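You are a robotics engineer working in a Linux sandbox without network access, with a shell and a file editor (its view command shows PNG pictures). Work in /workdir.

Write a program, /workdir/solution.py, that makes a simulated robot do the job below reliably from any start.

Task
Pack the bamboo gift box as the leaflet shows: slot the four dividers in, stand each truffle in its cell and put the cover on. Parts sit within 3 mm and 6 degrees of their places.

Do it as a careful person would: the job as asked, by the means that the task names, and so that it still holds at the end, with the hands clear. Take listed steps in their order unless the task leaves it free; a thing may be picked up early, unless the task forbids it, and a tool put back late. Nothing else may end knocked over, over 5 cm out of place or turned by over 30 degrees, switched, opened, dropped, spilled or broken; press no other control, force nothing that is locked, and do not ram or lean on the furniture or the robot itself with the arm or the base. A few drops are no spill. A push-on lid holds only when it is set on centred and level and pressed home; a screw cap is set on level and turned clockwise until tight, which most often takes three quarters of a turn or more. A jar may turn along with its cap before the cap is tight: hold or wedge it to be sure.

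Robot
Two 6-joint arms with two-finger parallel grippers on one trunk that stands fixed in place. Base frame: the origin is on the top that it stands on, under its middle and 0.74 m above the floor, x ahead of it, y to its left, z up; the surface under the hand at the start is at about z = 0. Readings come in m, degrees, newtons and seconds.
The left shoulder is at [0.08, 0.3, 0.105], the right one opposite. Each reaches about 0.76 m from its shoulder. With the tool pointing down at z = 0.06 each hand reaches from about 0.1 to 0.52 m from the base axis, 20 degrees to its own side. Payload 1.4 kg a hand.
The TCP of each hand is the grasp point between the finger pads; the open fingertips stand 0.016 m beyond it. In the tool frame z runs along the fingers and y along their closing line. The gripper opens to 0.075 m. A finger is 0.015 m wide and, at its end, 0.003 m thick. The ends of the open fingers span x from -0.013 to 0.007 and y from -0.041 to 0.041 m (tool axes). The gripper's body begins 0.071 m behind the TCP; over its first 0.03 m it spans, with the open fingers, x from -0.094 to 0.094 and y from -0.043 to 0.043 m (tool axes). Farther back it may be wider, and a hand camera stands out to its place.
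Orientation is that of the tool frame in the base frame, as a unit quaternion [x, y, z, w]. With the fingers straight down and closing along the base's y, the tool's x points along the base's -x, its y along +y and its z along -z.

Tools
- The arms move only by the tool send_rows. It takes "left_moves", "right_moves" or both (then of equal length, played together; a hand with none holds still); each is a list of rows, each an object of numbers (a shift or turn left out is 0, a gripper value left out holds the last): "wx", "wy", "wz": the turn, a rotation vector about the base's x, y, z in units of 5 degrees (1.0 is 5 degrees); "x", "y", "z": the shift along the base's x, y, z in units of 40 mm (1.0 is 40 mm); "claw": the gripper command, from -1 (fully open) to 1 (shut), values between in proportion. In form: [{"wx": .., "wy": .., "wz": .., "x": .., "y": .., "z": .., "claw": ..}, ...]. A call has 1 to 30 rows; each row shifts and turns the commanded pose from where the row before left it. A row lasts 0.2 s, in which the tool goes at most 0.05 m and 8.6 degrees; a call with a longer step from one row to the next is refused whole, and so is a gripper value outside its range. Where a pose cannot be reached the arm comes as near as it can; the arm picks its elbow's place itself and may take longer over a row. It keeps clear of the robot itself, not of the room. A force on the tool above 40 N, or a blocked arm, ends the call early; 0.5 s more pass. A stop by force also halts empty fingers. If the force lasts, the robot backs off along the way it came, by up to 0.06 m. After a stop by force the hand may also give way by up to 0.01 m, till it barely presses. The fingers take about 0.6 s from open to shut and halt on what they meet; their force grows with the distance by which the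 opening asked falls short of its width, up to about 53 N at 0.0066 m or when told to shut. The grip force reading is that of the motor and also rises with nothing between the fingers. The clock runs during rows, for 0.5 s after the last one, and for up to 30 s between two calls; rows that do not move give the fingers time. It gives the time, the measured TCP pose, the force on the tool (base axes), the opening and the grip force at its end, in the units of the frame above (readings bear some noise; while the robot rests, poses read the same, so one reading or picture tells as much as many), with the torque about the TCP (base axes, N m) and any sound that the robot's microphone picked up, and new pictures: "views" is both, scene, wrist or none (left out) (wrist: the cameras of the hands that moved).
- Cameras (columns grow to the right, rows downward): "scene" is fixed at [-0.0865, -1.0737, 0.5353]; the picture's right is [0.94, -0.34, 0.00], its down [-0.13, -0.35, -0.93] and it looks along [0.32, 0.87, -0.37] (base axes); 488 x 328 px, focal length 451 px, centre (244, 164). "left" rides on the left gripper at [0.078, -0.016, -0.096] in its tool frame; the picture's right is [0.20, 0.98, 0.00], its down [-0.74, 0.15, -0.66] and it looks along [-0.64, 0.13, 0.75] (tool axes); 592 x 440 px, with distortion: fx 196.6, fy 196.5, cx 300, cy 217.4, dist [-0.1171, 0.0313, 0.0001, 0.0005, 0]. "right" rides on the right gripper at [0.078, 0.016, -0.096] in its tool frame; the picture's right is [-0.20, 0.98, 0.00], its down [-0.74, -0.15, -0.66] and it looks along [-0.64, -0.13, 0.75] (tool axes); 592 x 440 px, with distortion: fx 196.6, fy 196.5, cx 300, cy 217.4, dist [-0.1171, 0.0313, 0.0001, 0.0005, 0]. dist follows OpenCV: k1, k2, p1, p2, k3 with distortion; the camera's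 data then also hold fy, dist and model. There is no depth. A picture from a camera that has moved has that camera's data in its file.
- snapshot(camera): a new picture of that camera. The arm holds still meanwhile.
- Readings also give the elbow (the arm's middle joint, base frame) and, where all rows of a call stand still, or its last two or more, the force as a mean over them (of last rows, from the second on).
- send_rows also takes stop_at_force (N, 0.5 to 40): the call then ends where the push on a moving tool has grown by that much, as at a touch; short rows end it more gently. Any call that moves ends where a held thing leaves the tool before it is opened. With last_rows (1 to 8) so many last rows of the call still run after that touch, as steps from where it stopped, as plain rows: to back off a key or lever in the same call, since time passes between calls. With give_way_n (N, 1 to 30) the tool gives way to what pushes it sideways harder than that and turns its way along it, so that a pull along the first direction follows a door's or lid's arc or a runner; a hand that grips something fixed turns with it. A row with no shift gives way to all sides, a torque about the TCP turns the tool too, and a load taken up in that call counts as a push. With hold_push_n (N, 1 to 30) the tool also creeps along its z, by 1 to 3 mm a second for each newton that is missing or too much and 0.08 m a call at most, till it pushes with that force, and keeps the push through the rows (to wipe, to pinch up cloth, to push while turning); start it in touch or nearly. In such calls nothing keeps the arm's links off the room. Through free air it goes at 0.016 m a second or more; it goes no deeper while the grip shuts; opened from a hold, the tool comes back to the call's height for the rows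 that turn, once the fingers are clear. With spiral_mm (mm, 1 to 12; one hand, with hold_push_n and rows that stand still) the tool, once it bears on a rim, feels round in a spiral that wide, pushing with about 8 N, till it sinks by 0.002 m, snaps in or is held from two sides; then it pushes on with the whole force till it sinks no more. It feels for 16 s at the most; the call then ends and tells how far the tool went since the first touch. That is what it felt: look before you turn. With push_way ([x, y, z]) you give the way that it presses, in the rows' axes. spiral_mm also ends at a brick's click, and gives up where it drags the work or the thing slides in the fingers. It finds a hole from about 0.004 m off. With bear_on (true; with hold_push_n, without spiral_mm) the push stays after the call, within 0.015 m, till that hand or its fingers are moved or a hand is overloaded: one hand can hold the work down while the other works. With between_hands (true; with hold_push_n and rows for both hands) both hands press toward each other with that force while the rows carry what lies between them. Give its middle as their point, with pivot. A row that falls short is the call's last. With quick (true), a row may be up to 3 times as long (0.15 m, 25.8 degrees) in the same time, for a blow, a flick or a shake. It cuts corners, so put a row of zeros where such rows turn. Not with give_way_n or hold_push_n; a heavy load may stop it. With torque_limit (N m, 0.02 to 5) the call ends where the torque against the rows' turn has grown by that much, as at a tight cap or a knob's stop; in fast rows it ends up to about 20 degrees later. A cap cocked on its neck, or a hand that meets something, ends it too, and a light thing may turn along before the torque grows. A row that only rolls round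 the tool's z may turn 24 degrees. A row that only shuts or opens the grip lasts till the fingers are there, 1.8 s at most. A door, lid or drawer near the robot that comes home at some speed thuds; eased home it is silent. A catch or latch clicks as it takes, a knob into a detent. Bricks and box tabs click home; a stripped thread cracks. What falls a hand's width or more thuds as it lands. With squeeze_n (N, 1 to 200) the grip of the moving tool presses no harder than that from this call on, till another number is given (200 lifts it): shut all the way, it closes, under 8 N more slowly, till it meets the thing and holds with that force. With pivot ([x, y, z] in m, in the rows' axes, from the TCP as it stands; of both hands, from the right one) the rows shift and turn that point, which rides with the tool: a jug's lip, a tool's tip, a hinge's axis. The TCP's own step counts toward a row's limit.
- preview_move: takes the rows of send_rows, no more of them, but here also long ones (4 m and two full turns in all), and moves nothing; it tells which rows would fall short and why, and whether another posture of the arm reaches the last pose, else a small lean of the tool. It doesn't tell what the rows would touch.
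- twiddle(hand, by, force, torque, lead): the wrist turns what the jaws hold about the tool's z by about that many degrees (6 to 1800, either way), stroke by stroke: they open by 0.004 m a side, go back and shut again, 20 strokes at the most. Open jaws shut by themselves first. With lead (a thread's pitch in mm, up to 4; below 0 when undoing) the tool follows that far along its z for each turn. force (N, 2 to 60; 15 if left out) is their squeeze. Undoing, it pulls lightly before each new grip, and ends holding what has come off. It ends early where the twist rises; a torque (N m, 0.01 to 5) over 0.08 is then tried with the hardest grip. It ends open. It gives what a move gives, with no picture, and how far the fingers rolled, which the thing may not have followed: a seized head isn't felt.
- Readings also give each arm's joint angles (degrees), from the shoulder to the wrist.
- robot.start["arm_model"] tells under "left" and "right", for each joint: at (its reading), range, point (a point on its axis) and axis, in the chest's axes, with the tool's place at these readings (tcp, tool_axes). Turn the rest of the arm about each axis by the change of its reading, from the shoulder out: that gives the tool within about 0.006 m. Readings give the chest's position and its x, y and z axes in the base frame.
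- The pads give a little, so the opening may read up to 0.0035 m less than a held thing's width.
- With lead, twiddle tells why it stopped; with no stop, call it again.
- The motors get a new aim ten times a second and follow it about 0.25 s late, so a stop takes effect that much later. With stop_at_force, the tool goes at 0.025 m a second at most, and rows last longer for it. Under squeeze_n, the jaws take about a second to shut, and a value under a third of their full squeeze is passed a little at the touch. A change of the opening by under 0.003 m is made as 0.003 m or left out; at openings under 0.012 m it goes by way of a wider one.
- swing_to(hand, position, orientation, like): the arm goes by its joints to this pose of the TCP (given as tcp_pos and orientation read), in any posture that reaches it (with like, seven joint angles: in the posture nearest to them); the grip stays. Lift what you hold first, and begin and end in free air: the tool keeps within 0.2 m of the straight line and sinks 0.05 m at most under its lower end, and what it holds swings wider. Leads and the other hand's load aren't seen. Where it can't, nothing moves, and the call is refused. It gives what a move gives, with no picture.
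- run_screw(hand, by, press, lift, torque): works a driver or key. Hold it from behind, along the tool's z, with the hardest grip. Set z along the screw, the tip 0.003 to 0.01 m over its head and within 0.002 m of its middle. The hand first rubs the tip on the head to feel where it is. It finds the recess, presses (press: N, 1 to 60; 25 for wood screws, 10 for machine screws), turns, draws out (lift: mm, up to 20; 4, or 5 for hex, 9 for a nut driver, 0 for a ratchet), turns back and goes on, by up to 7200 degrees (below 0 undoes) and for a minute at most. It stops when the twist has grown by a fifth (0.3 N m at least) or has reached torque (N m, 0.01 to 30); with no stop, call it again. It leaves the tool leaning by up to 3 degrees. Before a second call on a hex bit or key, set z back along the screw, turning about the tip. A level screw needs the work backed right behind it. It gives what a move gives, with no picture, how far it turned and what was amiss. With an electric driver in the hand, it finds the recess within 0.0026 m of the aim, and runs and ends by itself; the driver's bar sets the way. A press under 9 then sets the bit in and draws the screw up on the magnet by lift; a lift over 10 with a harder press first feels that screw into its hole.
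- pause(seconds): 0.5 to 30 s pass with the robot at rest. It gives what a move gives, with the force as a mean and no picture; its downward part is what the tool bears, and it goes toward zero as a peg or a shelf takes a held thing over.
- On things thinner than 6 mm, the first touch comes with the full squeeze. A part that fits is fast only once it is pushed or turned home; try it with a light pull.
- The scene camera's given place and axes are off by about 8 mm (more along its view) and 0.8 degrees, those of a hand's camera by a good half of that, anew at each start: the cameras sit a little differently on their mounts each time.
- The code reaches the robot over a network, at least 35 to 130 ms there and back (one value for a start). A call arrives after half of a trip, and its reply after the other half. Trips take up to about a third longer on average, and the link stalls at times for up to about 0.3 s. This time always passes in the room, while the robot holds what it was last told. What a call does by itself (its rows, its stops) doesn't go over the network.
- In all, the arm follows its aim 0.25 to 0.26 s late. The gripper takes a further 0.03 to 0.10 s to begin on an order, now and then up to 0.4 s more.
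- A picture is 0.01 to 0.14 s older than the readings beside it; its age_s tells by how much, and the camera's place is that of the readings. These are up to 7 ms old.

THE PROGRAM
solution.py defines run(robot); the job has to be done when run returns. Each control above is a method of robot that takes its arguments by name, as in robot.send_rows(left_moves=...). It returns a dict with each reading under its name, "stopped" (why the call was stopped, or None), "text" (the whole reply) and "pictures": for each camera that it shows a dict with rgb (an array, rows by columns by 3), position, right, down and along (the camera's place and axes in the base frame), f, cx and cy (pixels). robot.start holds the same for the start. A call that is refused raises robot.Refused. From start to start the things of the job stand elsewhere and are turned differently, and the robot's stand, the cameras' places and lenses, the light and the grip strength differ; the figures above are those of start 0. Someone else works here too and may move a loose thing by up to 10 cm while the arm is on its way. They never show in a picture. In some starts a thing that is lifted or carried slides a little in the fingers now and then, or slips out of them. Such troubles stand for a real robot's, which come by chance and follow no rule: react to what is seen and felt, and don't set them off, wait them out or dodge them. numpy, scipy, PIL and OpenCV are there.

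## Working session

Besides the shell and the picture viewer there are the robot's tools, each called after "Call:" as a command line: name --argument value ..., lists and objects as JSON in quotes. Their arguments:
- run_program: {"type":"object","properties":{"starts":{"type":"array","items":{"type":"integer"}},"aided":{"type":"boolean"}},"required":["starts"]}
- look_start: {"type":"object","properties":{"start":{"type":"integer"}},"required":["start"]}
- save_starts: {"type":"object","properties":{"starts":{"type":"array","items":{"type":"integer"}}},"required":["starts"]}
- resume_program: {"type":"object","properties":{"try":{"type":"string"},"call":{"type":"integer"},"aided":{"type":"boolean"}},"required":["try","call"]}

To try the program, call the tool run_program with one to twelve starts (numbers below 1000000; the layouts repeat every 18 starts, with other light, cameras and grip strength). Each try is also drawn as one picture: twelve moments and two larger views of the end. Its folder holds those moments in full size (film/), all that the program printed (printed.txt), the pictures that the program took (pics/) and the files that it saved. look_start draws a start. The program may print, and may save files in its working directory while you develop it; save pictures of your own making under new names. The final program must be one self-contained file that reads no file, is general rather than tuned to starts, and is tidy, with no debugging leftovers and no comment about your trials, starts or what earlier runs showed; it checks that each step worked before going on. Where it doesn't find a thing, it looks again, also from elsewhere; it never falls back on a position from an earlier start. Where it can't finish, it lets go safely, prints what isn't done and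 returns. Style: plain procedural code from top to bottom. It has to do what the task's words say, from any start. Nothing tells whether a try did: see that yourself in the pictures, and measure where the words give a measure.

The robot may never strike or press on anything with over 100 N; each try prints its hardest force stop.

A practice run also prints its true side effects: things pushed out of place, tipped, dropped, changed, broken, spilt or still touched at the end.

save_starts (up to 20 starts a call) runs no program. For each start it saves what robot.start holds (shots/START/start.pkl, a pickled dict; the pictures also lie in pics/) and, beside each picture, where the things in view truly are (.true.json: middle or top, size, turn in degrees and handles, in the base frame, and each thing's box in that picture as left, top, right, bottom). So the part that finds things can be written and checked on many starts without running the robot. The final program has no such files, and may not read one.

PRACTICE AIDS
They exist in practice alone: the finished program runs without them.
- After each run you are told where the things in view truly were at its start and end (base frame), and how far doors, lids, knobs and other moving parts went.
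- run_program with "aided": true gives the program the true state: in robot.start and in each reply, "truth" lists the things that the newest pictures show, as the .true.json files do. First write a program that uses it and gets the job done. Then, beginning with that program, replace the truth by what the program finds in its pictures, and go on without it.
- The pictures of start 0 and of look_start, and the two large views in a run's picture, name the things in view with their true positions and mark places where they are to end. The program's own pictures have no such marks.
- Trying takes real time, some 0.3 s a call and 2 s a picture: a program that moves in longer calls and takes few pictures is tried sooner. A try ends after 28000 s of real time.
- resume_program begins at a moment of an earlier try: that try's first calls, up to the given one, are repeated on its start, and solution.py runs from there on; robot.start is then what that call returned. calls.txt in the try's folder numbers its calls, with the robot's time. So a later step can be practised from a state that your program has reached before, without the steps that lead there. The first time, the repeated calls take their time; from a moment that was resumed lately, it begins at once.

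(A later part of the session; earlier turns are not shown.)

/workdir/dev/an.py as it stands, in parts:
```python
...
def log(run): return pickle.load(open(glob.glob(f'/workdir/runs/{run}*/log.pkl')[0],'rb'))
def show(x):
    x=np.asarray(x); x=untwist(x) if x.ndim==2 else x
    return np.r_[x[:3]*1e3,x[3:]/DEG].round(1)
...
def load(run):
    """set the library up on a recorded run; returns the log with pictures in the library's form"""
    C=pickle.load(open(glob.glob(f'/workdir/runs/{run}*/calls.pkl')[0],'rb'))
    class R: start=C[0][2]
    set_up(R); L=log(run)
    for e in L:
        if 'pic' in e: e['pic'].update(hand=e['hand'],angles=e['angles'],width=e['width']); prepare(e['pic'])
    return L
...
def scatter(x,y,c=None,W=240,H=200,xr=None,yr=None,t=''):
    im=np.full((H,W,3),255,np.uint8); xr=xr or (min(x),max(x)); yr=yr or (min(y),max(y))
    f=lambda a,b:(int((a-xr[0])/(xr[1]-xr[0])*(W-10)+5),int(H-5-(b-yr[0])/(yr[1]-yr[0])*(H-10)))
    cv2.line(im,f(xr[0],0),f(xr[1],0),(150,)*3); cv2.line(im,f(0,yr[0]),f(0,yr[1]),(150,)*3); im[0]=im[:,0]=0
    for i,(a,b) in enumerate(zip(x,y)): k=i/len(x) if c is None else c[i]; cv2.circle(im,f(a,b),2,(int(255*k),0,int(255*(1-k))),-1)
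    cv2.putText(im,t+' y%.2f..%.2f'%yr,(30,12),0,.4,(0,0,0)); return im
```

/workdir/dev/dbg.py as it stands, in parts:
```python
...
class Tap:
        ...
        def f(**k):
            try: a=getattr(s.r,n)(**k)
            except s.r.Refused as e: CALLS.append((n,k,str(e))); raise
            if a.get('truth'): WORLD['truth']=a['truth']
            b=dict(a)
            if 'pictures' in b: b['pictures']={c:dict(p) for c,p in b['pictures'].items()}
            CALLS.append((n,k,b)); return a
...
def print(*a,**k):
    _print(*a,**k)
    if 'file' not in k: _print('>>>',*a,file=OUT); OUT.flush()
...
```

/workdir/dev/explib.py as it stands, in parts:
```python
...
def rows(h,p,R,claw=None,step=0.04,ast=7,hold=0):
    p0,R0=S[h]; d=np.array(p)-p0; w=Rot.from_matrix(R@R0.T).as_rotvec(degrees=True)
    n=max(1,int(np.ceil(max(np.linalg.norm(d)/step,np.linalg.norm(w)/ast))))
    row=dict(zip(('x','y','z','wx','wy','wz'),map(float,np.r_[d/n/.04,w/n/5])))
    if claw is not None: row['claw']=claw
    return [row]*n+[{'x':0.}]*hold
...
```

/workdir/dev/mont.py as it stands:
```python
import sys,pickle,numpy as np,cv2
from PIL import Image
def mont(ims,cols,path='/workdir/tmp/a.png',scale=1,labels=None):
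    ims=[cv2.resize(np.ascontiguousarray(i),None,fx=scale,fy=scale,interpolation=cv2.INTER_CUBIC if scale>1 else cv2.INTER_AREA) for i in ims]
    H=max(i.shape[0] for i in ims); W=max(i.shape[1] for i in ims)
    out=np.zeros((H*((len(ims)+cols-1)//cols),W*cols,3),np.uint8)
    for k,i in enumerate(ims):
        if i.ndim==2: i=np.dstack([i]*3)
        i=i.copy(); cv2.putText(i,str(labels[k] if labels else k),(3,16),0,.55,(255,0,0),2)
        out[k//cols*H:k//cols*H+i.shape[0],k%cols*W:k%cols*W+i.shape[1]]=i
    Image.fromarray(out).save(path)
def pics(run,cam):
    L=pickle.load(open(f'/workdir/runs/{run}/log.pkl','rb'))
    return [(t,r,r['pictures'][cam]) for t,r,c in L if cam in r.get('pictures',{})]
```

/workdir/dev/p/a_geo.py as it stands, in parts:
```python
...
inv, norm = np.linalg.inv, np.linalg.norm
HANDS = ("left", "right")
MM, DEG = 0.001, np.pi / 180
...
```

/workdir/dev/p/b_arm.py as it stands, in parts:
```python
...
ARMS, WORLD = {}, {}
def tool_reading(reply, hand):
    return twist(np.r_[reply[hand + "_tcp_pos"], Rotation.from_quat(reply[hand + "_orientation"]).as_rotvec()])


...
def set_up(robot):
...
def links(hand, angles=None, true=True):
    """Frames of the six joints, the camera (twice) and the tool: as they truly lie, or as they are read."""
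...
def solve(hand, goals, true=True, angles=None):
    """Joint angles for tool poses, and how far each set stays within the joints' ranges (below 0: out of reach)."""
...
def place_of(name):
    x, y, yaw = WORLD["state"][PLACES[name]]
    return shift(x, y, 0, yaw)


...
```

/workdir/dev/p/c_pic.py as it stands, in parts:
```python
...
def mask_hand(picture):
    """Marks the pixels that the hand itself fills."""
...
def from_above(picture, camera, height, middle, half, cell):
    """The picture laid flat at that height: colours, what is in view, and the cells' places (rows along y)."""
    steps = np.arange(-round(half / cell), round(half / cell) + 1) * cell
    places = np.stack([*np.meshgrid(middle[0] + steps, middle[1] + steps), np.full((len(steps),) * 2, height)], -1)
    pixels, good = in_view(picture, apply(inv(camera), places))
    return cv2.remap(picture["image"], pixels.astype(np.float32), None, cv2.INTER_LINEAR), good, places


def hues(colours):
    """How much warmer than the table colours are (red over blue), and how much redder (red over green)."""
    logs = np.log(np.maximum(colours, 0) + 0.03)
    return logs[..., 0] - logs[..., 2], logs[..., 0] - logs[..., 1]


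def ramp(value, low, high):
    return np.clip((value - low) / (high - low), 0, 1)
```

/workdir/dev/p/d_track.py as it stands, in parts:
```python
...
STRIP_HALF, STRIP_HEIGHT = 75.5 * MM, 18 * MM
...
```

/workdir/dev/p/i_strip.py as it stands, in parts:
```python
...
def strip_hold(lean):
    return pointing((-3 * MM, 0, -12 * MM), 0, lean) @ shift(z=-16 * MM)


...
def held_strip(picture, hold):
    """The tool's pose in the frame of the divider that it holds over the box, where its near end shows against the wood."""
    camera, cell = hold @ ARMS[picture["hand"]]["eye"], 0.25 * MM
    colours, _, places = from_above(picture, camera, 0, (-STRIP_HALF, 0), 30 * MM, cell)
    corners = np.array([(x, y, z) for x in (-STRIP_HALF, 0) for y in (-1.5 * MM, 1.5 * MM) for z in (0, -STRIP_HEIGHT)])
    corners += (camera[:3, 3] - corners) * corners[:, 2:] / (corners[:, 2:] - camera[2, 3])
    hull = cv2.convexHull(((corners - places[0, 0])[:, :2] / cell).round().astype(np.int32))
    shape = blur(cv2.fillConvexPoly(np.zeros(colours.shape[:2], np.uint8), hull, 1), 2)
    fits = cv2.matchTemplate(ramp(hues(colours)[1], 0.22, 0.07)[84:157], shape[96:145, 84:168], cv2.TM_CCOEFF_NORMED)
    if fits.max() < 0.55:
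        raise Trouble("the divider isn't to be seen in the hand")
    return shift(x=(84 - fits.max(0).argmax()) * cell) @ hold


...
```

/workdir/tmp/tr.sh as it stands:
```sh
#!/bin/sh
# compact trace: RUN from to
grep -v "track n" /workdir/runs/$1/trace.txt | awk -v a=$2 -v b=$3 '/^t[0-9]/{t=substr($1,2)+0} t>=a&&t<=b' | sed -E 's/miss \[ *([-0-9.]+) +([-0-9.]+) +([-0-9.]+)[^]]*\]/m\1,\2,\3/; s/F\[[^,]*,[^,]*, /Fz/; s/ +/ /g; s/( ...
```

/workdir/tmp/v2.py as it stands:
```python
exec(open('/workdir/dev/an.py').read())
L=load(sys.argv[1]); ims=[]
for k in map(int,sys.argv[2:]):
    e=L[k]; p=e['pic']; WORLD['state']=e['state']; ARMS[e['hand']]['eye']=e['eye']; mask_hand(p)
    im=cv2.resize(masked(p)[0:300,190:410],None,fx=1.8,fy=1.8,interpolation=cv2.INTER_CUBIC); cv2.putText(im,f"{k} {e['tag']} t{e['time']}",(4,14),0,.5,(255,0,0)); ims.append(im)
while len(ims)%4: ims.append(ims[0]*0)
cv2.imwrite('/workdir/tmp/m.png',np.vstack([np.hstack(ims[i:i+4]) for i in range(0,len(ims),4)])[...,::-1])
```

```bash
cd /workdir; cat > tmp/sj.py <<'E'
exec(open('/workdir/dev/an.py').read())
def series(run):
    C=pickle.load(open(f'/workdir/runs/{run}/calls.pkl','rb'))
    class R: start=C[0][2]
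    set_up(R); out={h:[] for h in HANDS}; cmd={h:links(h,np.zeros(6),False)[-1] for h in HANDS}; q={h:ARMS[h]['angles'].copy() for h in HANDS}; aim={h:np.zeros(6) for h in HANDS}
    for i,(n,k,r) in enumerate(C[1:],1):
        if n!='send_rows' or isinstance(r,str): continue
        h='left' if 'left_moves' in k else 'right'
        if 'claw' in k[h+'_moves'][0]: continue
        for w in k[h+'_moves']:
            cmd[h]=cmd[h].copy(); cmd[h][:3,3]+=np.array([w.get(a,0) for a in'xyz'])*.04; cmd[h][:3,:3]=Rotation.from_rotvec(np.array([w.get('w'+a,0) for a in'xyz'])*5*DEG).as_matrix()@cmd[h][:3,:3]
        q1=solve(h,tool_reading(r,h),False,q[h])[0][0]
        bad=bool(r['stopped']) or 'out of reach' in r['text']
        a1=solve(h,cmd[h],False,q1)[0][0]
        if bad: cmd[h]=tool_reading(r,h); a1=q1
        out[h].append(np.r_[i,r['time_s'],bad,len(k[h+'_moves']),q[h],q1,aim[h],a1,tool_reading(r,h)[:3,3]]); q[h]=q1; aim[h]=a1
    return {h:np.array(v) for h,v in out.items()}
if __name__=='__main__':
    D={r:series(r) for r in ('025_start0','025_start1','025_start7','025_start8')}; pickle.dump(D,open('/workdir/tmp/sj.pkl','wb'))
    S=D['025_start0']['right']; np.set_printoptions(precision=2)
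    for s in S[(S[:,1]>505)&(S[:,1]<545)]: print(int(s[0]),'dAim',(s[22:28]-s[16:22])/DEG,'dq',(s[10:16]-s[4:10])/DEG,'aim-q',(s[22:28]-s[10:16])/DEG)
E
python tmp/sj.py | sed -E 's/ +/ /g'
```

```text
503 dAim [-0.19 -0.33 0.3 -0.55 0.15 0.16] dq [-0.2 -0.02 0.06 -0.11 -0.08 0.15] aim-q [ 0.08 0.1 0.23 -0.29 -0.06 0.47]
505 dAim [-0.02 1.05 4.51 -5.82 -0.03 -0.05] dq [ 0.06 0.55 4.82 -5.63 0.07 0.18] aim-q [ 0.01 0.59 -0.07 -0.48 -0.16 0.24]
507 dAim [-0.06 0.24 -0.44 1.07 -0.03 -0.35] dq [-0.05 -0.05 0.22 -0.08 -0.08 -0.05] aim-q [ 0. 0.88 -0.73 0.67 -0.11 -0.05]
508 dAim [-0.03 0.21 -0.26 0.19 -0.07 -0.04] dq [ 0.02 0.29 -0.27 0.3 0.01 0.01] aim-q [-0.04 0.79 -0.72 0.56 -0.2 -0.1 ]
509 dAim [-0.04 0.02 -0.16 -0.36 -0.02 -0.03] dq [-0.07 0.52 -0.87 0.35 0. 0.04] aim-q [-0.01 0.29 -0.01 -0.15 -0.21 -0.17]
510 dAim [ 0.01 -0.35 0.44 -0.7 0. -0.14] dq [-0.02 -0.06 0.47 -0.16 -0.07 -0.03] aim-q [ 0.02 -0. -0.04 -0.68 -0.14 -0.29]
511 dAim [ 0.01 -0.17 -0.05 0.07 0.14 0.04] dq [ 0.02 -0.41 0.33 -0.49 0.06 -0.07] aim-q [ 0.01 0.24 -0.42 -0.12 -0.06 -0.18]
513 dAim [ 0.01 -0.12 -0.16 0.92 0. -0.01] dq [-0.04 -0.19 0.14 0.05 -0. 0.07] aim-q [ 0.06 0.31 -0.72 0.75 -0.05 -0.27]
515 dAim [-0.04 -0.03 -0.08 0.06 0.05 -0.17] dq [0. 0. 0. 0. 0. 0.] aim-q [ 0.02 0.28 -0.8 0.81 -0. -0.44]
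516 dAim [-0.01 0.07 -0.2 0.27 0.04 -0.31] dq [ 0.01 0.06 -0.16 0.27 0.01 -0.11] aim-q [-0. 0.29 -0.84 0.82 0.03 -0.64]
518 dAim [ 0.02 0.36 0.89 -2.05 -0.03 0.2 ] dq [ 0.03 0.25 -0.12 -0.54 0.06 0.04] aim-q [-0.01 0.41 0.16 -0.68 -0.07 -0.48]
520 dAim [ 0.4 -0.65 0.06 1.48 -0.08 0.9 ] dq [ 0.17 -0.29 0.4 0.54 -0.14 0.02] aim-q [ 0.22 0.05 -0.18 0.25 -0.01 0.39]
521 dAim [ 0.07 -0.07 0.04 -0.94 0.09 0.06] dq [ 0.2 -0.01 -0.03 -0.06 0.07 0.21] aim-q [ 0.09 -0. -0.11 -0.63 0.01 0.24]
523 dAim [ 0.27 -0.14 0. -0.05 -0.24 -0.08] dq [ 0.17 -0.2 0.1 -0.31 0.06 0.06] aim-q [ 0.2 0.06 -0.2 -0.36 -0.3 0.09]
524 dAim [ 0.02 0.09 -0.1 0.73 -0.11 -0.28] dq [-0.03 -0.18 0.12 0.23 -0.16 -0.04] aim-q [ 0.25 0.33 -0.42 0.14 -0.25 -0.14]
525 dAim [ 0.06 0.16 -0.12 -0.56 0.24 0.13] dq [ 0.08 0.02 -0.23 -0.12 -0.01 -0.02] aim-q [ 0.23 0.46 -0.32 -0.3 0.01 0.01]
526 dAim [0. 0.07 0.15 0.3 0.04 0.08] dq [ 0.21 -0.03 0.13 0.05 0.17 -0.02] aim-q [ 0.03 0.56 -0.3 -0.04 -0.12 0.11]
527 dAim [-0.13 0.1 -0.09 -0.12 -0.29 0.09] dq [-0.23 0.13 -0.06 -0.06 -0.16 0. ] aim-q [ 0.12 0.53 -0.33 -0.1 -0.24 0.2 ]
529 dAim [-0.05 -0.04 0.13 0.16 0.38 0.31] dq [ 0.03 -0.04 0.04 -0. 0.16 0.03] aim-q [ 0.04 0.52 -0.24 0.06 -0.02 0.48]
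531 dAim [-0.06 0.04 0.03 0. -0.06 0.01] dq [0. 0. 0. 0. 0. 0.] aim-q [-0.01 0.56 -0.2 0.07 -0.08 0.49]
532 dAim [-0.04 0.14 -0.06 0.43 -0.19 -0.03] dq [-0.13 0.02 -0.01 0.07 -0.08 -0.02] aim-q [ 0.08 0.69 -0.26 0.42 -0.2 0.48]
534 dAim [-0.06 -0.08 0.21 -0.25 0.25 0.22] dq [0.05 0.15 0.13 0.02 0.01 0.27] aim-q [-0.03 0.45 -0.18 0.14 0.04 0.43]
535 dAim [-0.05 -0.07 -0.06 -0.01 -0.13 -0.72] dq [-0.05 -0.04 -0.06 0.01 0.08 0.07] aim-q [-0.04 0.43 -0.19 0.12 -0.16 -0.35]
537 dAim [-0.08 0.34 0.89 -1.67 0.15 0.04] dq [-0.14 0.31 0.57 -0.78 -0.24 -0.03] aim-q [ 0.02 0.46 0.12 -0.76 0.22 -0.29]
539 dAim [-0.33 0.03 -1.55 2.16 0.23 -0.88] dq [-0.23 0.1 -0.64 0.88 0.18 -0.24] aim-q [-0.09 0.39 -0.78 0.53 0.28 -0.93]
540 dAim [-0. 0.04 -0.25 -0.2 -0.19 -0.15] dq [-0.12 0.14 -0.85 0.25 -0.01 -0.45] aim-q [ 0.03 0.29 -0.18 0.08 0.1 -0.63]
542 dAim [ 0.03 -0.2 0.37 -0.55 0.03 0.91] dq [ 0.06 -0.09 0.17 -0.17 0.07 0.18] aim-q [ 0. 0.18 0.02 -0.31 0.05 0.1 ]
543 dAim [-0.02 -0.01 0.04 0.42 -0.22 -0.62] dq [-0.03 -0.1 0.39 0.12 -0.06 -0.16] aim-q [ 0.01 0.27 -0.33 -0.01 -0.1 -0.36]
544 dAim [ 0.02 0.04 -0.26 -0.33 0.1 0.43] dq [-0.06 0.19 -1.03 0.19 -0.03 0.07] aim-q [ 0.09 0.12 0.43 -0.53 0.02 0. ]
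545 dAim [ 0.05 -0.17 0.43 -0.39 0.06 -0.16] dq [ 0.03 -0.15 0.55 -0.17 0.09 0.02] aim-q [ 0.12 0.09 0.31 -0.75 -0.02 -0.18]
546 dAim [ 0.02 0.02 0.1 0.18 -0.16 -0.05] dq [ 0.06 -0.08 0.71 -0.39 -0.07 -0.06] aim-q [ 0.07 0.2 -0.31 -0.19 -0.11 -0.18]
548 dAim [ 0.08 -0.1 -0.5 0.73 0.17 0.44] dq [-0. 0.03 -0.72 0.53 -0.01 0. ] aim-q [ 0.16 0.06 -0.08 0.01 0.07 0.27]
550 dAim [ 0.06 -0.01 0.36 -0.92 -0.02 0. ] dq [ 0.18 -0.14 0.61 -0.64 -0.01 0.07] aim-q [ 0.04 0.19 -0.34 -0.27 0.05 0.2 ]
552 dAim [ 0.13 0.05 -0.37 0.92 -0.08 0.03] dq [ 0.04 -0.04 0.02 0.02 -0. 0.04] aim-q [ 0.12 0.28 -0.72 0.63 -0.02 0.19]
553 dAim [ 0.02 0.16 -0.22 0.21 -0.06 -0.39] dq [ 0.09 0.15 -0.37 0.46 0.09 -0.04] aim-q [ 0.05 0.29 -0.57 0.37 -0.17 -0.15]
```

```bash
cd /workdir; cat > tmp/sj2.py <<'E'
exec(open('/workdir/dev/an.py').read())
D=pickle.load(open('/workdir/tmp/sj.pkl','rb')); rows=[]
for r,h in (('025_start0','right'),('025_start1','left'),('025_start7','right'),('025_start8','left')):
    S=D[r][h]; S=S[S[:,2]==0]; q0,q1,a0,a1=(S[:,k:k+6]/DEG for k in (4,10,16,22)); e=a1-q1; ims=[]
    X=np.c_[np.ones(len(S)),np.sin(q1[:,1:4]*DEG),np.cos(q1[:,1:4]*DEG),np.sin((q1[:,1]-q1[:,2])*DEG),np.cos((q1[:,1]-q1[:,2])*DEG)]
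    for j in range(6):
        dq=q1[:,j]-q0[:,j]; A=np.c_[X,np.tanh(dq/.2)]; w=np.linalg.lstsq(A,e[:,j],rcond=None)[0]; c=X@w[:-1]
        want=a1[:,j]-c-q0[:,j]
        ims.append(scatter(np.arcsinh(want),e[:,j]-c,W=210,H=200,xr=(-4,4),yr=(-1,1),t=f'J{j+1} f{w[-1]:.2f}'))
    rows.append(np.hstack(ims))
cv2.imwrite('/workdir/tmp/m.png',np.vstack(rows))
E
python tmp/sj2.py
```

```text
(no output)
```

View /workdir/tmp/m.png

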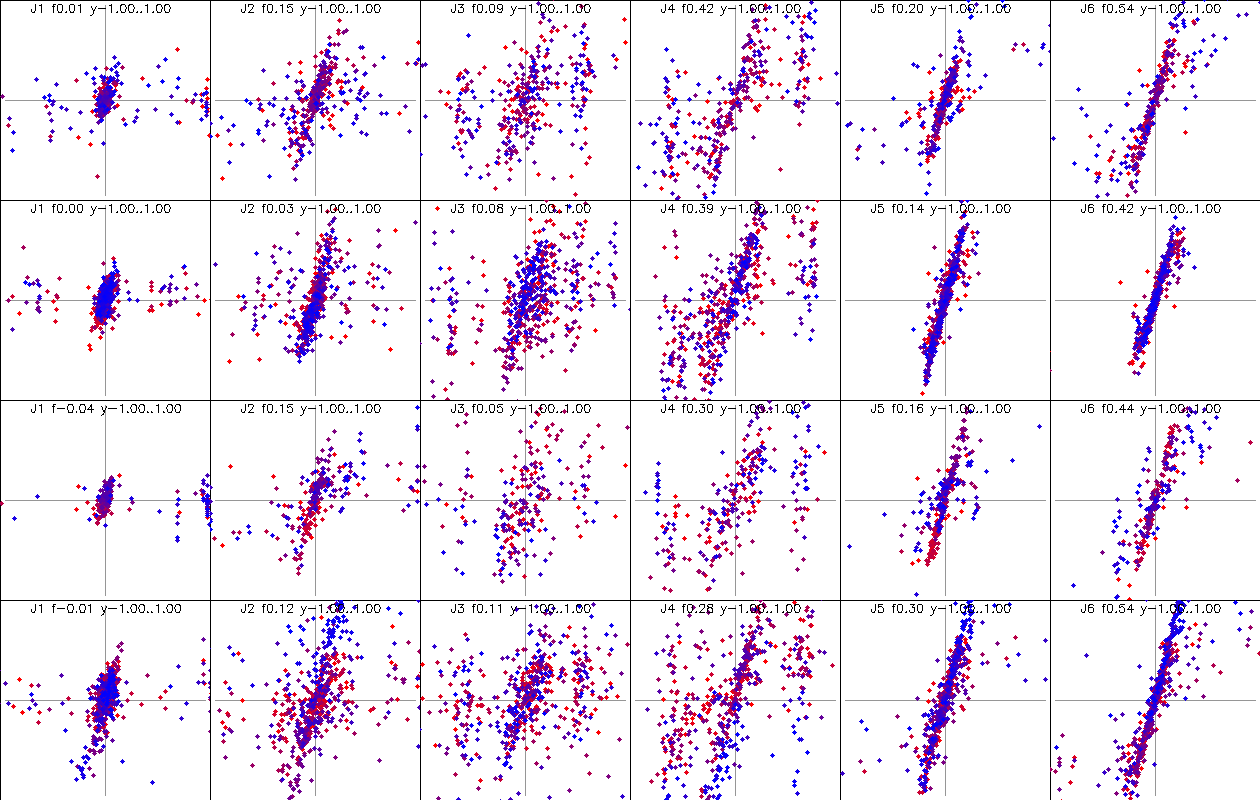

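```bash
cd /workdir; cat > tmp/sj3.py <<'E'
exec(open('/workdir/dev/an.py').read())
D=pickle.load(open('/workdir/tmp/sj.pkl','rb')); rows=[]
for r,h in (('025_start0','right'),('025_start1','left'),('025_start8','left')):
    S=D[r][h]; S=S[S[:,2]==0]; q0,q1,a0,a1=(S[:,k:k+6]/DEG for k in (4,10,16,22)); e=a1-q1; ims=[]
    for j in (1,2,3):
        dq=q1[:,j]-q0[:,j]; m=abs(dq)>.12; mid=np.median(q1[m,j])
        ims.append(scatter(q1[m,j],e[m,j],c=(dq[m]>0)*1.,W=420,H=260,xr=(mid-9,mid+9),yr=(-1.3,1.3),t=f'J{j+1}'))
    rows.append(np.hstack(ims))
cv2.imwrite('/workdir/tmp/m.png',np.vstack(rows))
E
python tmp/sj3.py
```

```text
(no output)
```

View /workdir/tmp/m.png

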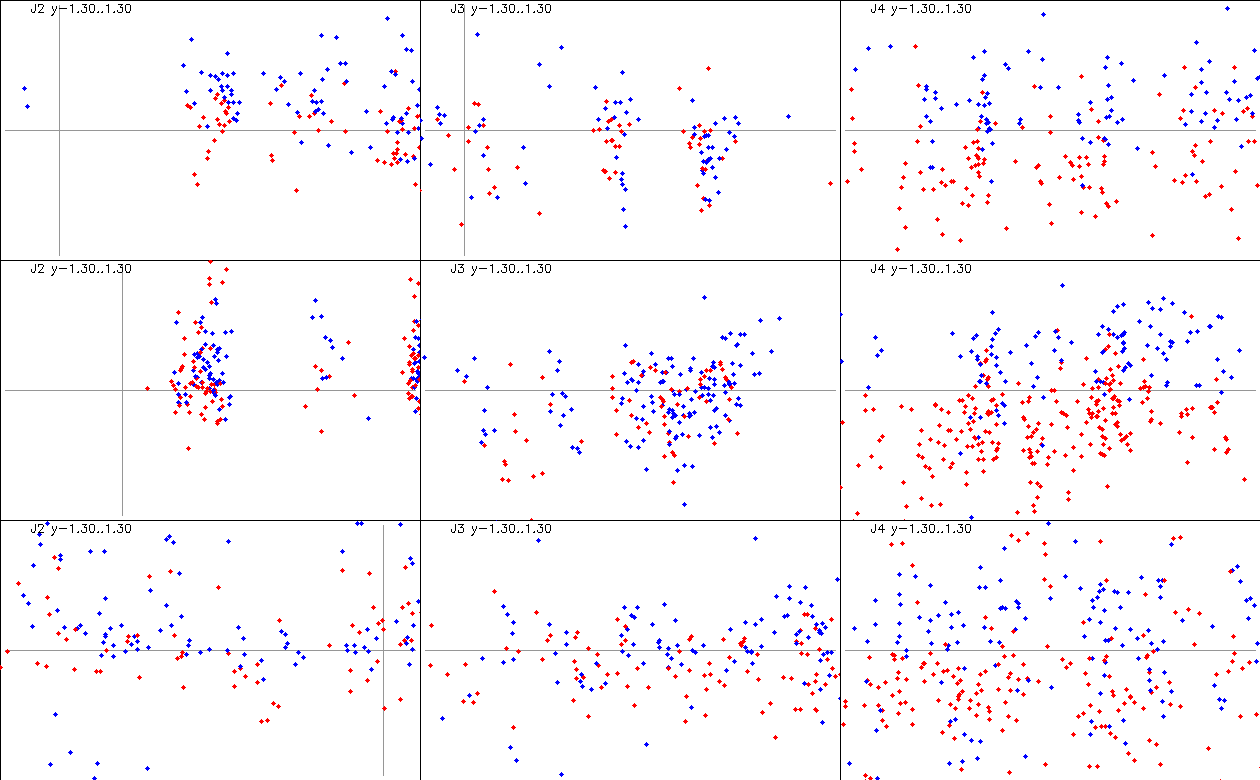

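```bash
cd /workdir; tmp/tr.sh 025_start1 60 135; python - <<'E'
exec(open('/workdir/dev/an.py').read())
L=log('025_start1')
for k,e in enumerate(L[:48]):
    if k<14: continue
    T=e['truth']; d=[t for t in T if 'notched' in t['name']]; b=[t for t in T if 'gift' in t['name']]
    WORLD['state']=e['state']
    d=min(d,key=lambda t:norm(np.array(t['centre'])-e['tool'][:3,3])) if d else None
    print(k,e['tag'],e['time'],show(inv(place_of('box'))@e['tool'])[:3],d and (d['centre'],d['yaw'],d.get('tilt')),b and (b[0]['centre'][:2],b[0]['yaw']))
E
```

```text
t63.6 c32 travel x1 to [218.4 177.6 125. ] m-0.9,0.6,-1.1 Fz1.0] w75.1 
t66.8 c34 travel x1 to [157.3 191.8 90. ] m1.8,-0.6,0.4 Fz1.7] w75.1 
t68.0 c35 grip left 19 -> 19.0 force 0.1
t69.3 c36 close_in x1 to [157.3 191.8 56. ] m-0.8,0.4,0.6 Fz1.0] w19.0 
t70.6 c38 close_in x1 to [157.9 191.2 56. ] m1.1,0.,-1.1 Fz-1.0] w19.0 
t72.5 c40 close_in x1 to [157.9 191.2 34. ] m0.3,0.3,0.2 Fz2.1] w19.0 
t73.7 c42 grip left 0 -> 2.0 force 54.0
t75.2 c44 put_divider x1 to [158. 191.4 49. ] m-2.6,-0.,-0.2 Fz-1.6] w2.0 
t76.5 c45 rise x1 to [158.3 194. 90. ] m0.5,0.6,0.3 Fz-2.8] w2.0 
t80.6 c47 travel x1 to [216. -79.2 90. ] m-0.6,1.5,1.3 Fz-1.9] w2.0 
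t82.1 c49 close_in x1 to [215.1 -79. 72. ] m0.4,0.1,-1.1 Fz0.5] w2.0 
t83.4 c51 close_in x1 to [212.2 -79.1 58. ] m0.2,0.4,-1.1 Fz1.1] w2.0 
t85.6 c54 close_in x2 to [211.5 -79.3 58. ] m0.9,-0.2,-0.7 Fz-0.8] w2.0 
t86.8 c56 close_in x1 to [210.8 -79.5 58. ] m0.3,-0.3,-0.5 Fz0.5] w2.0 
t90.2 c60 close_in x3 to [210.2 -79.4 50.5] m-0.4,-0.2,-0.3 Fz0.5] w2.0 
t95.6 c66 close_in x5 to [210. -79. 46.] m-0.2,0.9,0.3 Fz0.1] w2.0 
t96.8 c68 close_in x1 to [210.2 -78.8 46. ] m-0.2,0.6,0. Fz4.7] w2.0 
t102.0 c74 close_in x5 to [210.7 -78.8 46. ] m-0.7,-0.4,-0.1 Fz3.0] w2.0 
t103.5 c76 close_in x1 to [210.5 -79.1 40. ] m-0.2,-0.9,1.3 Fz6.0] w2.0 
t104.9 c78 slot_in x1 to [210.3 -79. 34. ] m-0.1,-1.1,3.9 Fz10.4] w2.0 
t106.3 c79 slot_in x1 to [210.3 -79. 29.5] m-0.4,-1.4,7.3 Fz20.4] w2.0 
>>> Trying again, as the divider doesn't go down into its slots
t107.8 c81 rise x1 to [209.5 -77.9 90. ] m0.2,0.4,-9.1 Fz-2.7] w2.0 
t110.8 c82 travel x1 to [217.7 -54.8 125. ] m-1.5,0.4,-3. Fz2.1] w2.0 
t114.0 c84 travel x1 to [213.9 -79.8 90. ] m0.3,-0.7,-0.5 Fz1.0] w2.0 
t115.4 c86 close_in x1 to [215.1 -79.6 72. ] m0.2,1.8,-0.8 Fz1.4] w2.0 
t116.7 c88 close_in x1 to [215.5 -79.5 72. ] m-0.1,-0.8,-2.6 Fz0.9] w2.0 
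t117.9 c90 close_in x1 to [215.3 -79.4 72. ] m0.5,-1.1,-2.4 Fz-1.8] w2.0 
t119.2 c92 close_in x1 to [213.2 -79.3 58. ] m-0.1,0.7,-0.6 Fz0.6] w2.0 
t122.3 c96 close_in x3 to [211.9 -80. 58. ] m-0.2,-0.9,-0.9 Fz-1.3] w2.0 
t127.9 c102 close_in x5 to [210.6 -80. 50.5] m0.7,0.5,0.1 Fz1.3] w2.0 
t129.3 c104 close_in x1 to [210.7 -80.1 46. ] m0.1,0.6,0.6 Fz1.4] w2.0 
t130.7 c106 close_in x1 to [210.6 -79.9 40. ] m-0.2,-0.2,0.2 Fz1.9] w2.0 
t132.2 c108 slot_in x1 to [210.5 -80. 34. ] m-0.6,-0.2,4.4 Fz10.4] w2.0 
t133.5 c109 slot_in x1 to [210.5 -80. 29.5] m-0.7,-0.6,7.2 Fz17.9] w2.0 
>>> Trying again, as the divider doesn't go down into its slots
t135.0 c111 rise x1 to [209.5 -79.1 90. ] m-0.6,-1.2,-5.6 Fz-2.5] w2.0 
14 locate<visit 63.6 [-13.6 231.8 123.9] ([0.227, 0.179, 0.021], -95.0, 180) ([0.219, -0.056], -92.0)
15 locate<close_in 69.3 [-73.2 244.5  57.3] ([0.155, 0.186, 0.021], -95.0, 0) ([0.219, -0.056], -92.0)
16 locate<close_in 70.6 [-73.2 242.5  55. ] ([0.155, 0.186, 0.021], -95.0, 0) ([0.219, -0.056], -92.0)
17 locate<close_in 72.5 [-73.6 243.2  34.2] ([0.155, 0.186, 0.021], -95.0, 0) ([0.219, -0.056], -92.0)
18 put_divider<keep_at 73.7 [-73.  243.2  34. ] ([0.156, 0.186, 0.021], -95.0, 0) ([0.219, -0.056], -92.0)
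19 put_divider<keep_at 76.5 [-73.8 245.9  90.6] ([0.155, 0.189, 0.077], -95.0, 0) ([0.219, -0.056], -92.0)
20 locate<slot_in 80.6 [ -3.9 -25.7  91.6] ([0.216, -0.082, 0.075], -3.0, 0) ([0.219, -0.056], -92.0)
21 locate<close_in 82.1 [ -2.9 -25.   71.6] ([0.217, -0.08, 0.057], -2.0, 1) ([0.219, -0.056], -92.0)
22 locate<close_in 83.4 [ -5.7 -25.4  57.4] ([0.217, -0.081, 0.043], -2.0, 0) ([0.219, -0.056], -92.0)
23 locate<close_in 85.6 [ -5.8 -24.7  57.8] ([0.216, -0.08, 0.044], -2.0, 0) ([0.219, -0.056], -92.0)
24 locate<close_in 86.8 [ -6.4 -24.4  58.2] ([0.215, -0.08, 0.044], -2.0, 0) ([0.219, -0.056], -92.0)
25 locate<close_in 90.2 [ -7.2 -24.1  50.6] ([0.214, -0.08, 0.037], -2.0, 0) ([0.219, -0.056], -92.0)
26 locate<close_in 95.6 [ -7.2 -25.1  46.6] ([0.213, -0.081, 0.034], -2.0, 1) ([0.219, -0.056], -92.0)
27 locate<close_in 96.8 [ -6.6 -25.1  46.1] ([0.213, -0.08, 0.033], -2.0, 1) ([0.219, -0.056], -92.0)
28 locate<close_in 102.0 [ -7.1 -24.3  45.6] ([0.214, -0.079, 0.033], -2.0, 2) ([0.219, -0.056], -92.0)
29 locate<close_in 103.5 [ -6.8 -23.7  41. ] ([0.214, -0.079, 0.029], -2.0, 5) ([0.219, -0.056], -92.0)
30 slot_in<<lambda> 106.3 [ -7.1 -23.4  36.2] ([0.214, -0.079, 0.026], -2.0, 7) ([0.219, -0.056], -92.0)
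31 locate<visit 110.8 [ -1.    1.2 121.9] ([0.218, -0.058, 0.108], -66.0, 2) ([0.219, -0.056], -92.0)
32 locate<slot_in 114.0 [ -2.7 -23.6  89.9] ([0.217, -0.08, 0.077], -3.0, 7) ([0.219, -0.056], -92.0)
33 locate<close_in 115.4 [ -2.5 -26.3  71.1] ([0.218, -0.082, 0.058], -2.0, 7) ([0.219, -0.056], -92.0)
34 locate<close_in 116.7 [ -3.5 -23.8  69.6] ([0.217, -0.08, 0.056], -2.0, 7) ([0.219, -0.056], -92.0)
35 locate<close_in 117.9 [ -3.1 -23.4  70. ] ([0.218, -0.079, 0.056], -2.0, 7) ([0.219, -0.056], -92.0)
36 locate<close_in 119.2 [ -5.2 -25.3  58. ] ([0.218, -0.08, 0.044], -2.0, 7) ([0.219, -0.056], -92.0)
37 locate<close_in 122.3 [ -5.9 -23.9  57.6] ([0.216, -0.079, 0.044], -2.0, 7) ([0.219, -0.056], -92.0)
38 locate<close_in 127.9 [ -5.9 -25.1  51. ] ([0.215, -0.08, 0.038], -2.0, 7) ([0.219, -0.056], -92.0)
39 locate<close_in 129.3 [ -6.3 -25.   46.2] ([0.215, -0.081, 0.034], -2.0, 7) ([0.219, -0.056], -92.0)
40 locate<close_in 130.7 [ -6.7 -24.6  39.7] ([0.215, -0.08, 0.027], -2.0, 7) ([0.219, -0.056], -92.0)
41 slot_in<<lambda> 133.5 [ -7.  -23.7  36.3] ([0.214, -0.08, 0.026], -2.0, 7) ([0.219, -0.056], -92.0)
42 locate<visit 138.0 [ -0.9   1.5 121.3] ([0.219, -0.058, 0.108], -66.0, 2) ([0.219, -0.056], -92.0)
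43 locate<slot_in 141.3 [ -4.6 -23.2  88.2] ([0.215, -0.079, 0.075], -3.0, 7) ([0.219, -0.056], -92.0)
44 locate<close_in 142.7 [ -3.8 -25.9  72.7] ([0.216, -0.082, 0.06], -2.0, 7) ([0.219, -0.056], -92.0)
45 locate<close_in 143.9 [ -2.4 -23.9  70.8] ([0.218, -0.079, 0.058], -2.0, 7) ([0.219, -0.056], -92.0)
46 locate<close_in 147.2 [ -5.5 -25.2  58.5] ([0.217, -0.081, 0.046], -2.0, 7) ([0.219, -0.056], -92.0)
47 locate<close_in 148.6 [ -5.8 -24.9  50.4] ([0.216, -0.079, 0.038], -2.0, 7) ([0.219, -0.056], -92.0)
```

```bash
cd /workdir; python tmp/v2.py 025_start1 19 21 22 24
```

```text
(no output)
```

View /workdir/tmp/m.png

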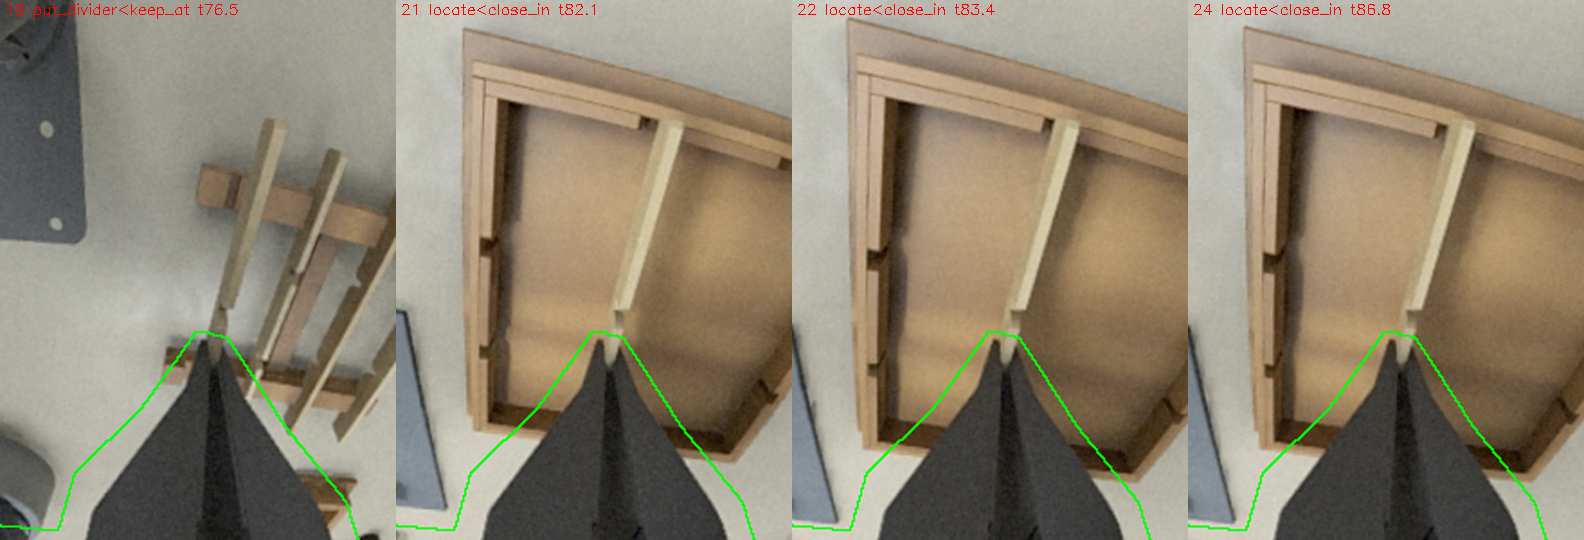

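```bash
cd /workdir; cat > tmp/hs.py <<'E'
exec(open('/workdir/dev/an.py').read())
ims=[]
for a in sys.argv[1:]:
    run,ks=a.split(':'); L=load(run)
    for k in map(int,ks.split(',')):
        e=L[k]; p=e['pic']; ARMS[e['hand']]['eye']=e['eye']; mask_hand(p); WORLD['state']=e['state']
        lean=round(np.arccos(-e['tool'][2,2])/DEG/10)*10*DEG; hold=strip_hold(lean)
        camera, cell = hold @ ARMS[p["hand"]]["eye"], 0.25 * MM
        colours, _, places = from_above(p, camera, 0, (-STRIP_HALF, 0), 30 * MM, cell)
        try: r=(held_strip(p,hold)-hold)[0,3]/MM
        except Trouble: r=np.nan
        w,red=hues(colours)
        im=np.vstack([np.clip(colours[70:170]*200,0,255),np.dstack([np.clip(red[70:170]*700,0,255)]*3),np.dstack([np.clip(w[70:170]*300,0,255)]*3)]).astype(np.uint8); im[::4,120]=(255,0,0)
        cv2.putText(im,f"{run[-1]}:{k} {r:.1f}",(4,14),0,.5,(255,0,0)); ims.append(im)
while len(ims)%6: ims.append(ims[0]*0)
cv2.imwrite('/workdir/tmp/m.png',np.vstack([np.hstack(ims[i:i+6]) for i in range(0,len(ims),6)])[...,::-1])
E
python - <<'E'
import pickle
for r in '078':
    L=pickle.load(open(f'/workdir/runs/025_start{r}/log.pkl','rb')); print(r,[k for k,e in enumerate(L) if e['tag']=='locate<slot_in'])
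E
python tmp/hs.py 025_start1:20,21,22,24,25,36
```

```text
0 [20, 34, 49, 66]
7 [19, 34, 47, 60]
8 [20, 39, 56, 73]
```

View /workdir/tmp/m.png

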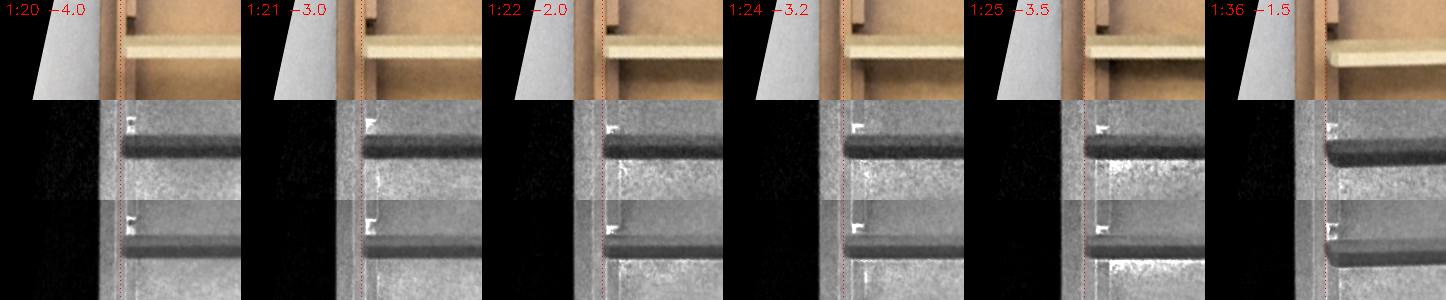

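```bash
cd /workdir; python - <<'E'
s=open('dev/p/i_strip.py').read()
s=s.replace('''    fits = cv2.matchTemplate(ramp(hues(colours)[1], 0.22, 0.07)[84:157], shape[96:145, 84:168], cv2.TM_CCOEFF_NORMED)
''','''    warm, red = hues(colours[84:157])
    fits = cv2.matchTemplate(ramp(red, 0.2, 0.07) * ramp(warm, 0.03, 0.12), shape[96:145, 96:168], cv2.TM_CCOEFF_NORMED)
''').replace('(84 - fits.max(0).argmax())','(96 - fits.max(0).argmax())')
open('dev/p/i_strip.py','w').write(s)
E
cat > tmp/hs2.py <<'E'
exec(open('/workdir/dev/an.py').read())
mt=cv2.matchTemplate; last=[0]
def mt2(*a): r=mt(*a); last[0]=r.max(); return r
cv2.matchTemplate=mt2
for run in sys.argv[1:]:
    L=load(run); out=[]
    for k,e in enumerate(L[:90]):
        if e['width']<.005 and 'locate' in e['tag'] and 'visit' not in e['tag'] and e['tool'][2,3]>.054:
            p=e['pic']; ARMS[e['hand']]['eye']=e['eye']; mask_hand(p); WORLD['state']=e['state']
            lean=round(np.arccos(-e['tool'][2,2])/DEG/10)*10*DEG; hold=strip_hold(lean)
            try: r=(held_strip(p,hold)-hold)[0,3]/MM
            except Trouble: r=np.nan
            out.append(('| %d: '%k if 'slot_in' in e['tag'] else '')+'%.1f(%d)'%(r,last[0]*100))
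    print(run,' '.join(out))
E
python tmp/hs2.py 013_start2 013_start3 013_start4 025_start0 025_start1 025_start7 025_start8
```

```text
013_start2 | 20: -0.2(98) -0.2(98) -0.2(97) | 34: -0.5(97) -0.5(98) -0.5(97) -0.5(97) | 48: 0.0(98) 0.0(96) 0.2(96) 0.0(94) | 63: -0.2(98) -0.5(97) -0.8(97)
013_start3 | 21: -1.5(97) -1.3(95) -1.3(95) -1.5(93) -1.5(91) -1.5(92) | 39: -1.2(95) -1.2(95) -1.2(96) -1.2(94) | 54: -1.0(88) -1.0(82) -1.0(77) | 69: -1.0(97) -1.0(95) -1.0(96) -1.2(93) -1.0(94) -1.0(94) -1.0(95)
013_start4 | 20: 0.0(98) 0.0(97) 0.0(96) 0.0(97) 0.0(96) 0.0(96) 0.0(96) | 38: -0.2(98) -0.2(97) -0.2(97) -0.2(96) | 52: 0.5(96) 0.5(95) 0.5(94) 0.8(93) 0.5(94) 0.5(94) | 71: -0.8(95) -0.5(94) -0.8(90) -0.8(90) -0.8(90)
025_start0 | 20: -0.8(98) -0.8(98) -1.0(97) | 34: 0.0(97) 0.0(98) 0.2(82) | 49: -0.2(96) -0.5(96) -0.5(96) -0.5(95) | 66: -0.2(97) -0.2(97) -0.5(95) -0.8(97)
025_start1 | 20: -1.0(94) -0.5(96) -0.2(94) -0.5(94) -0.5(94) | 32: -0.8(93) -0.5(94) -0.2(93) -0.5(94) -0.2(93) -0.2(92) | 43: -0.2(89) -0.5(93) -0.5(93) -0.2(92) | 52: -0.8(93) -0.5(94) -0.2(93) | 73: -0.2(97) -0.5(94) -0.2(93) | 87: -1.5(92) -0.5(94) -0.5(93)
025_start7 | 19: -0.2(95) -0.2(93) -0.5(93) | 34: -0.5(97) -0.5(96) -0.5(95) | 47: -0.8(97) -0.8(97) -0.8(95) | 60: -0.8(97) -0.8(97) -1.0(94)
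025_start8 | 20: 0.0(97) 0.2(77) -0.2(95) -0.2(95) | 39: -0.5(93) -0.8(97) -0.5(76) -0.5(81) | 56: -0.8(87) -0.8(83) -0.8(85) -1.0(81) | 73: -0.8(94) -1.0(94) -1.0(88) -1.2(89)
```

```bash
cd /workdir; grep -E ">>>|grip .* 23|in_cell \(|None|stopped|set_aside.* x1 .*w2" runs/025_start7/trace.txt | sed -E 's/ +/ /g; s/miss \[[^]]*\]//' | cut -c1-170 | awk '!/in_cell \(/ || ++n%2==0'
```

```text
t228.8 c178 grip right 23 -> 22.8 force 8.9
 in_cell (0, 0) pic98 off 3.5 [ 3.5 0.3 -0. ] true [4. 1.1 0. ] tilt 0
t337.7 c282 grip left 23 -> 24.5 force 1.2
 in_cell (0, 0) pic108 off 0.4 [-0.3 -0.2 -0. ] true [-0. 0. 0.] tilt 0
t374.8 c314 grip right 23 -> 25.2 force 1.9
 in_cell (-1, -1) pic129 off 1.3 [ 0.3 1.3 -0. ] true [0.8 1.2 0. ] tilt 0
 see_again white pic130 None
>>> Trouble: a white truffle isn't where it was
t494.0 c408 grip right 23 -> 25.4 force 1.8
 in_cell (1, -1) pic160 off 0.0 [ 0. -0. 0.] true [ 0.9 -0.1 0. ] tilt 0
t556.1 c460 grip left 23 -> 25.7 force 1.1
 in_cell (-1, 1) pic173 off 1.4 [ 0.9 -1. 0. ] true [ 1.2 -0.8 0. ] tilt 0
t602.2 c499 grip right 23 -> 24.5 force 4.1
 in_cell (0, -1) pic196 off 4.7 [-2.6 3.9 0. ] true [-2.2 4. 0. ] tilt 0
 see_again white pic199 None
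>>> Trouble: a white truffle isn't where it was
t776.7 c634 grip left 23 -> 24.5 force 4.4
 in_cell (0, -1) pic224 off 0.4 [ 0.3 -0.2 0. ] true [0.9 0. 0. ] tilt 0
t806.0 c665 grip left 23 -> 23.8 force 6.2
 in_cell (-1, 0) pic238 off 0.4 [0.3 0.3 0. ] true [1. 0.2 0. ] tilt 0
t847.3 c706 grip left 23 -> 25.2 force 2.9
t855.3 c713 set_aside left x1 to [104.7 -98.8 57.2]  F[0.5, 0.4, 0.9] w25.2 
t857.4 c714 set_aside left x1 to [104.7 -98.8 29.2]  F[-0.7, 0.5, 1.5] w25.2 
>>> Trouble: there is no way to take the dark truffle
t950.6 c772 grip left 23 -> 25.4 force 1.4
 in_cell (1, 0) pic277 off 1.4 [-0.4 -1.4 0. ] true [ 0. -1.1 0. ] tilt 0
 see_again white pic281 None
>>> Trouble: a white truffle isn't where it was
t1023.3 c840 travel left x1 to [446.4 403.5 130. ]  F[2.8, 1.4, 6.0] w41.5 stopped in row 19 (left hand): the force on the tool passed its limit at 43 N (the readings are
>>> Trouble: the left arm was stopped on its way
>>> Trouble: there is no way to take the white truffle
t1163.4 c926 grip right 23 -> 25.7 force 1.7
t1171.4 c933 set_aside right x1 to [361.8 -8.2 56.6]  F[-0.9, -0.1, 0.8] w25.7 
t1173.5 c934 set_aside right x1 to [361.8 -8.2 28.6]  F[-0.1, -0.7, 1.6] w25.7 
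>>> Trouble: there is no way to take the dark truffle
>>> Trouble: there is no way to take the dark truffle
 see_again white pic357 None
>>> Trouble: a white truffle isn't where it was
>>> GAVE UP there was too much trouble
>>> done 4 7 False
```

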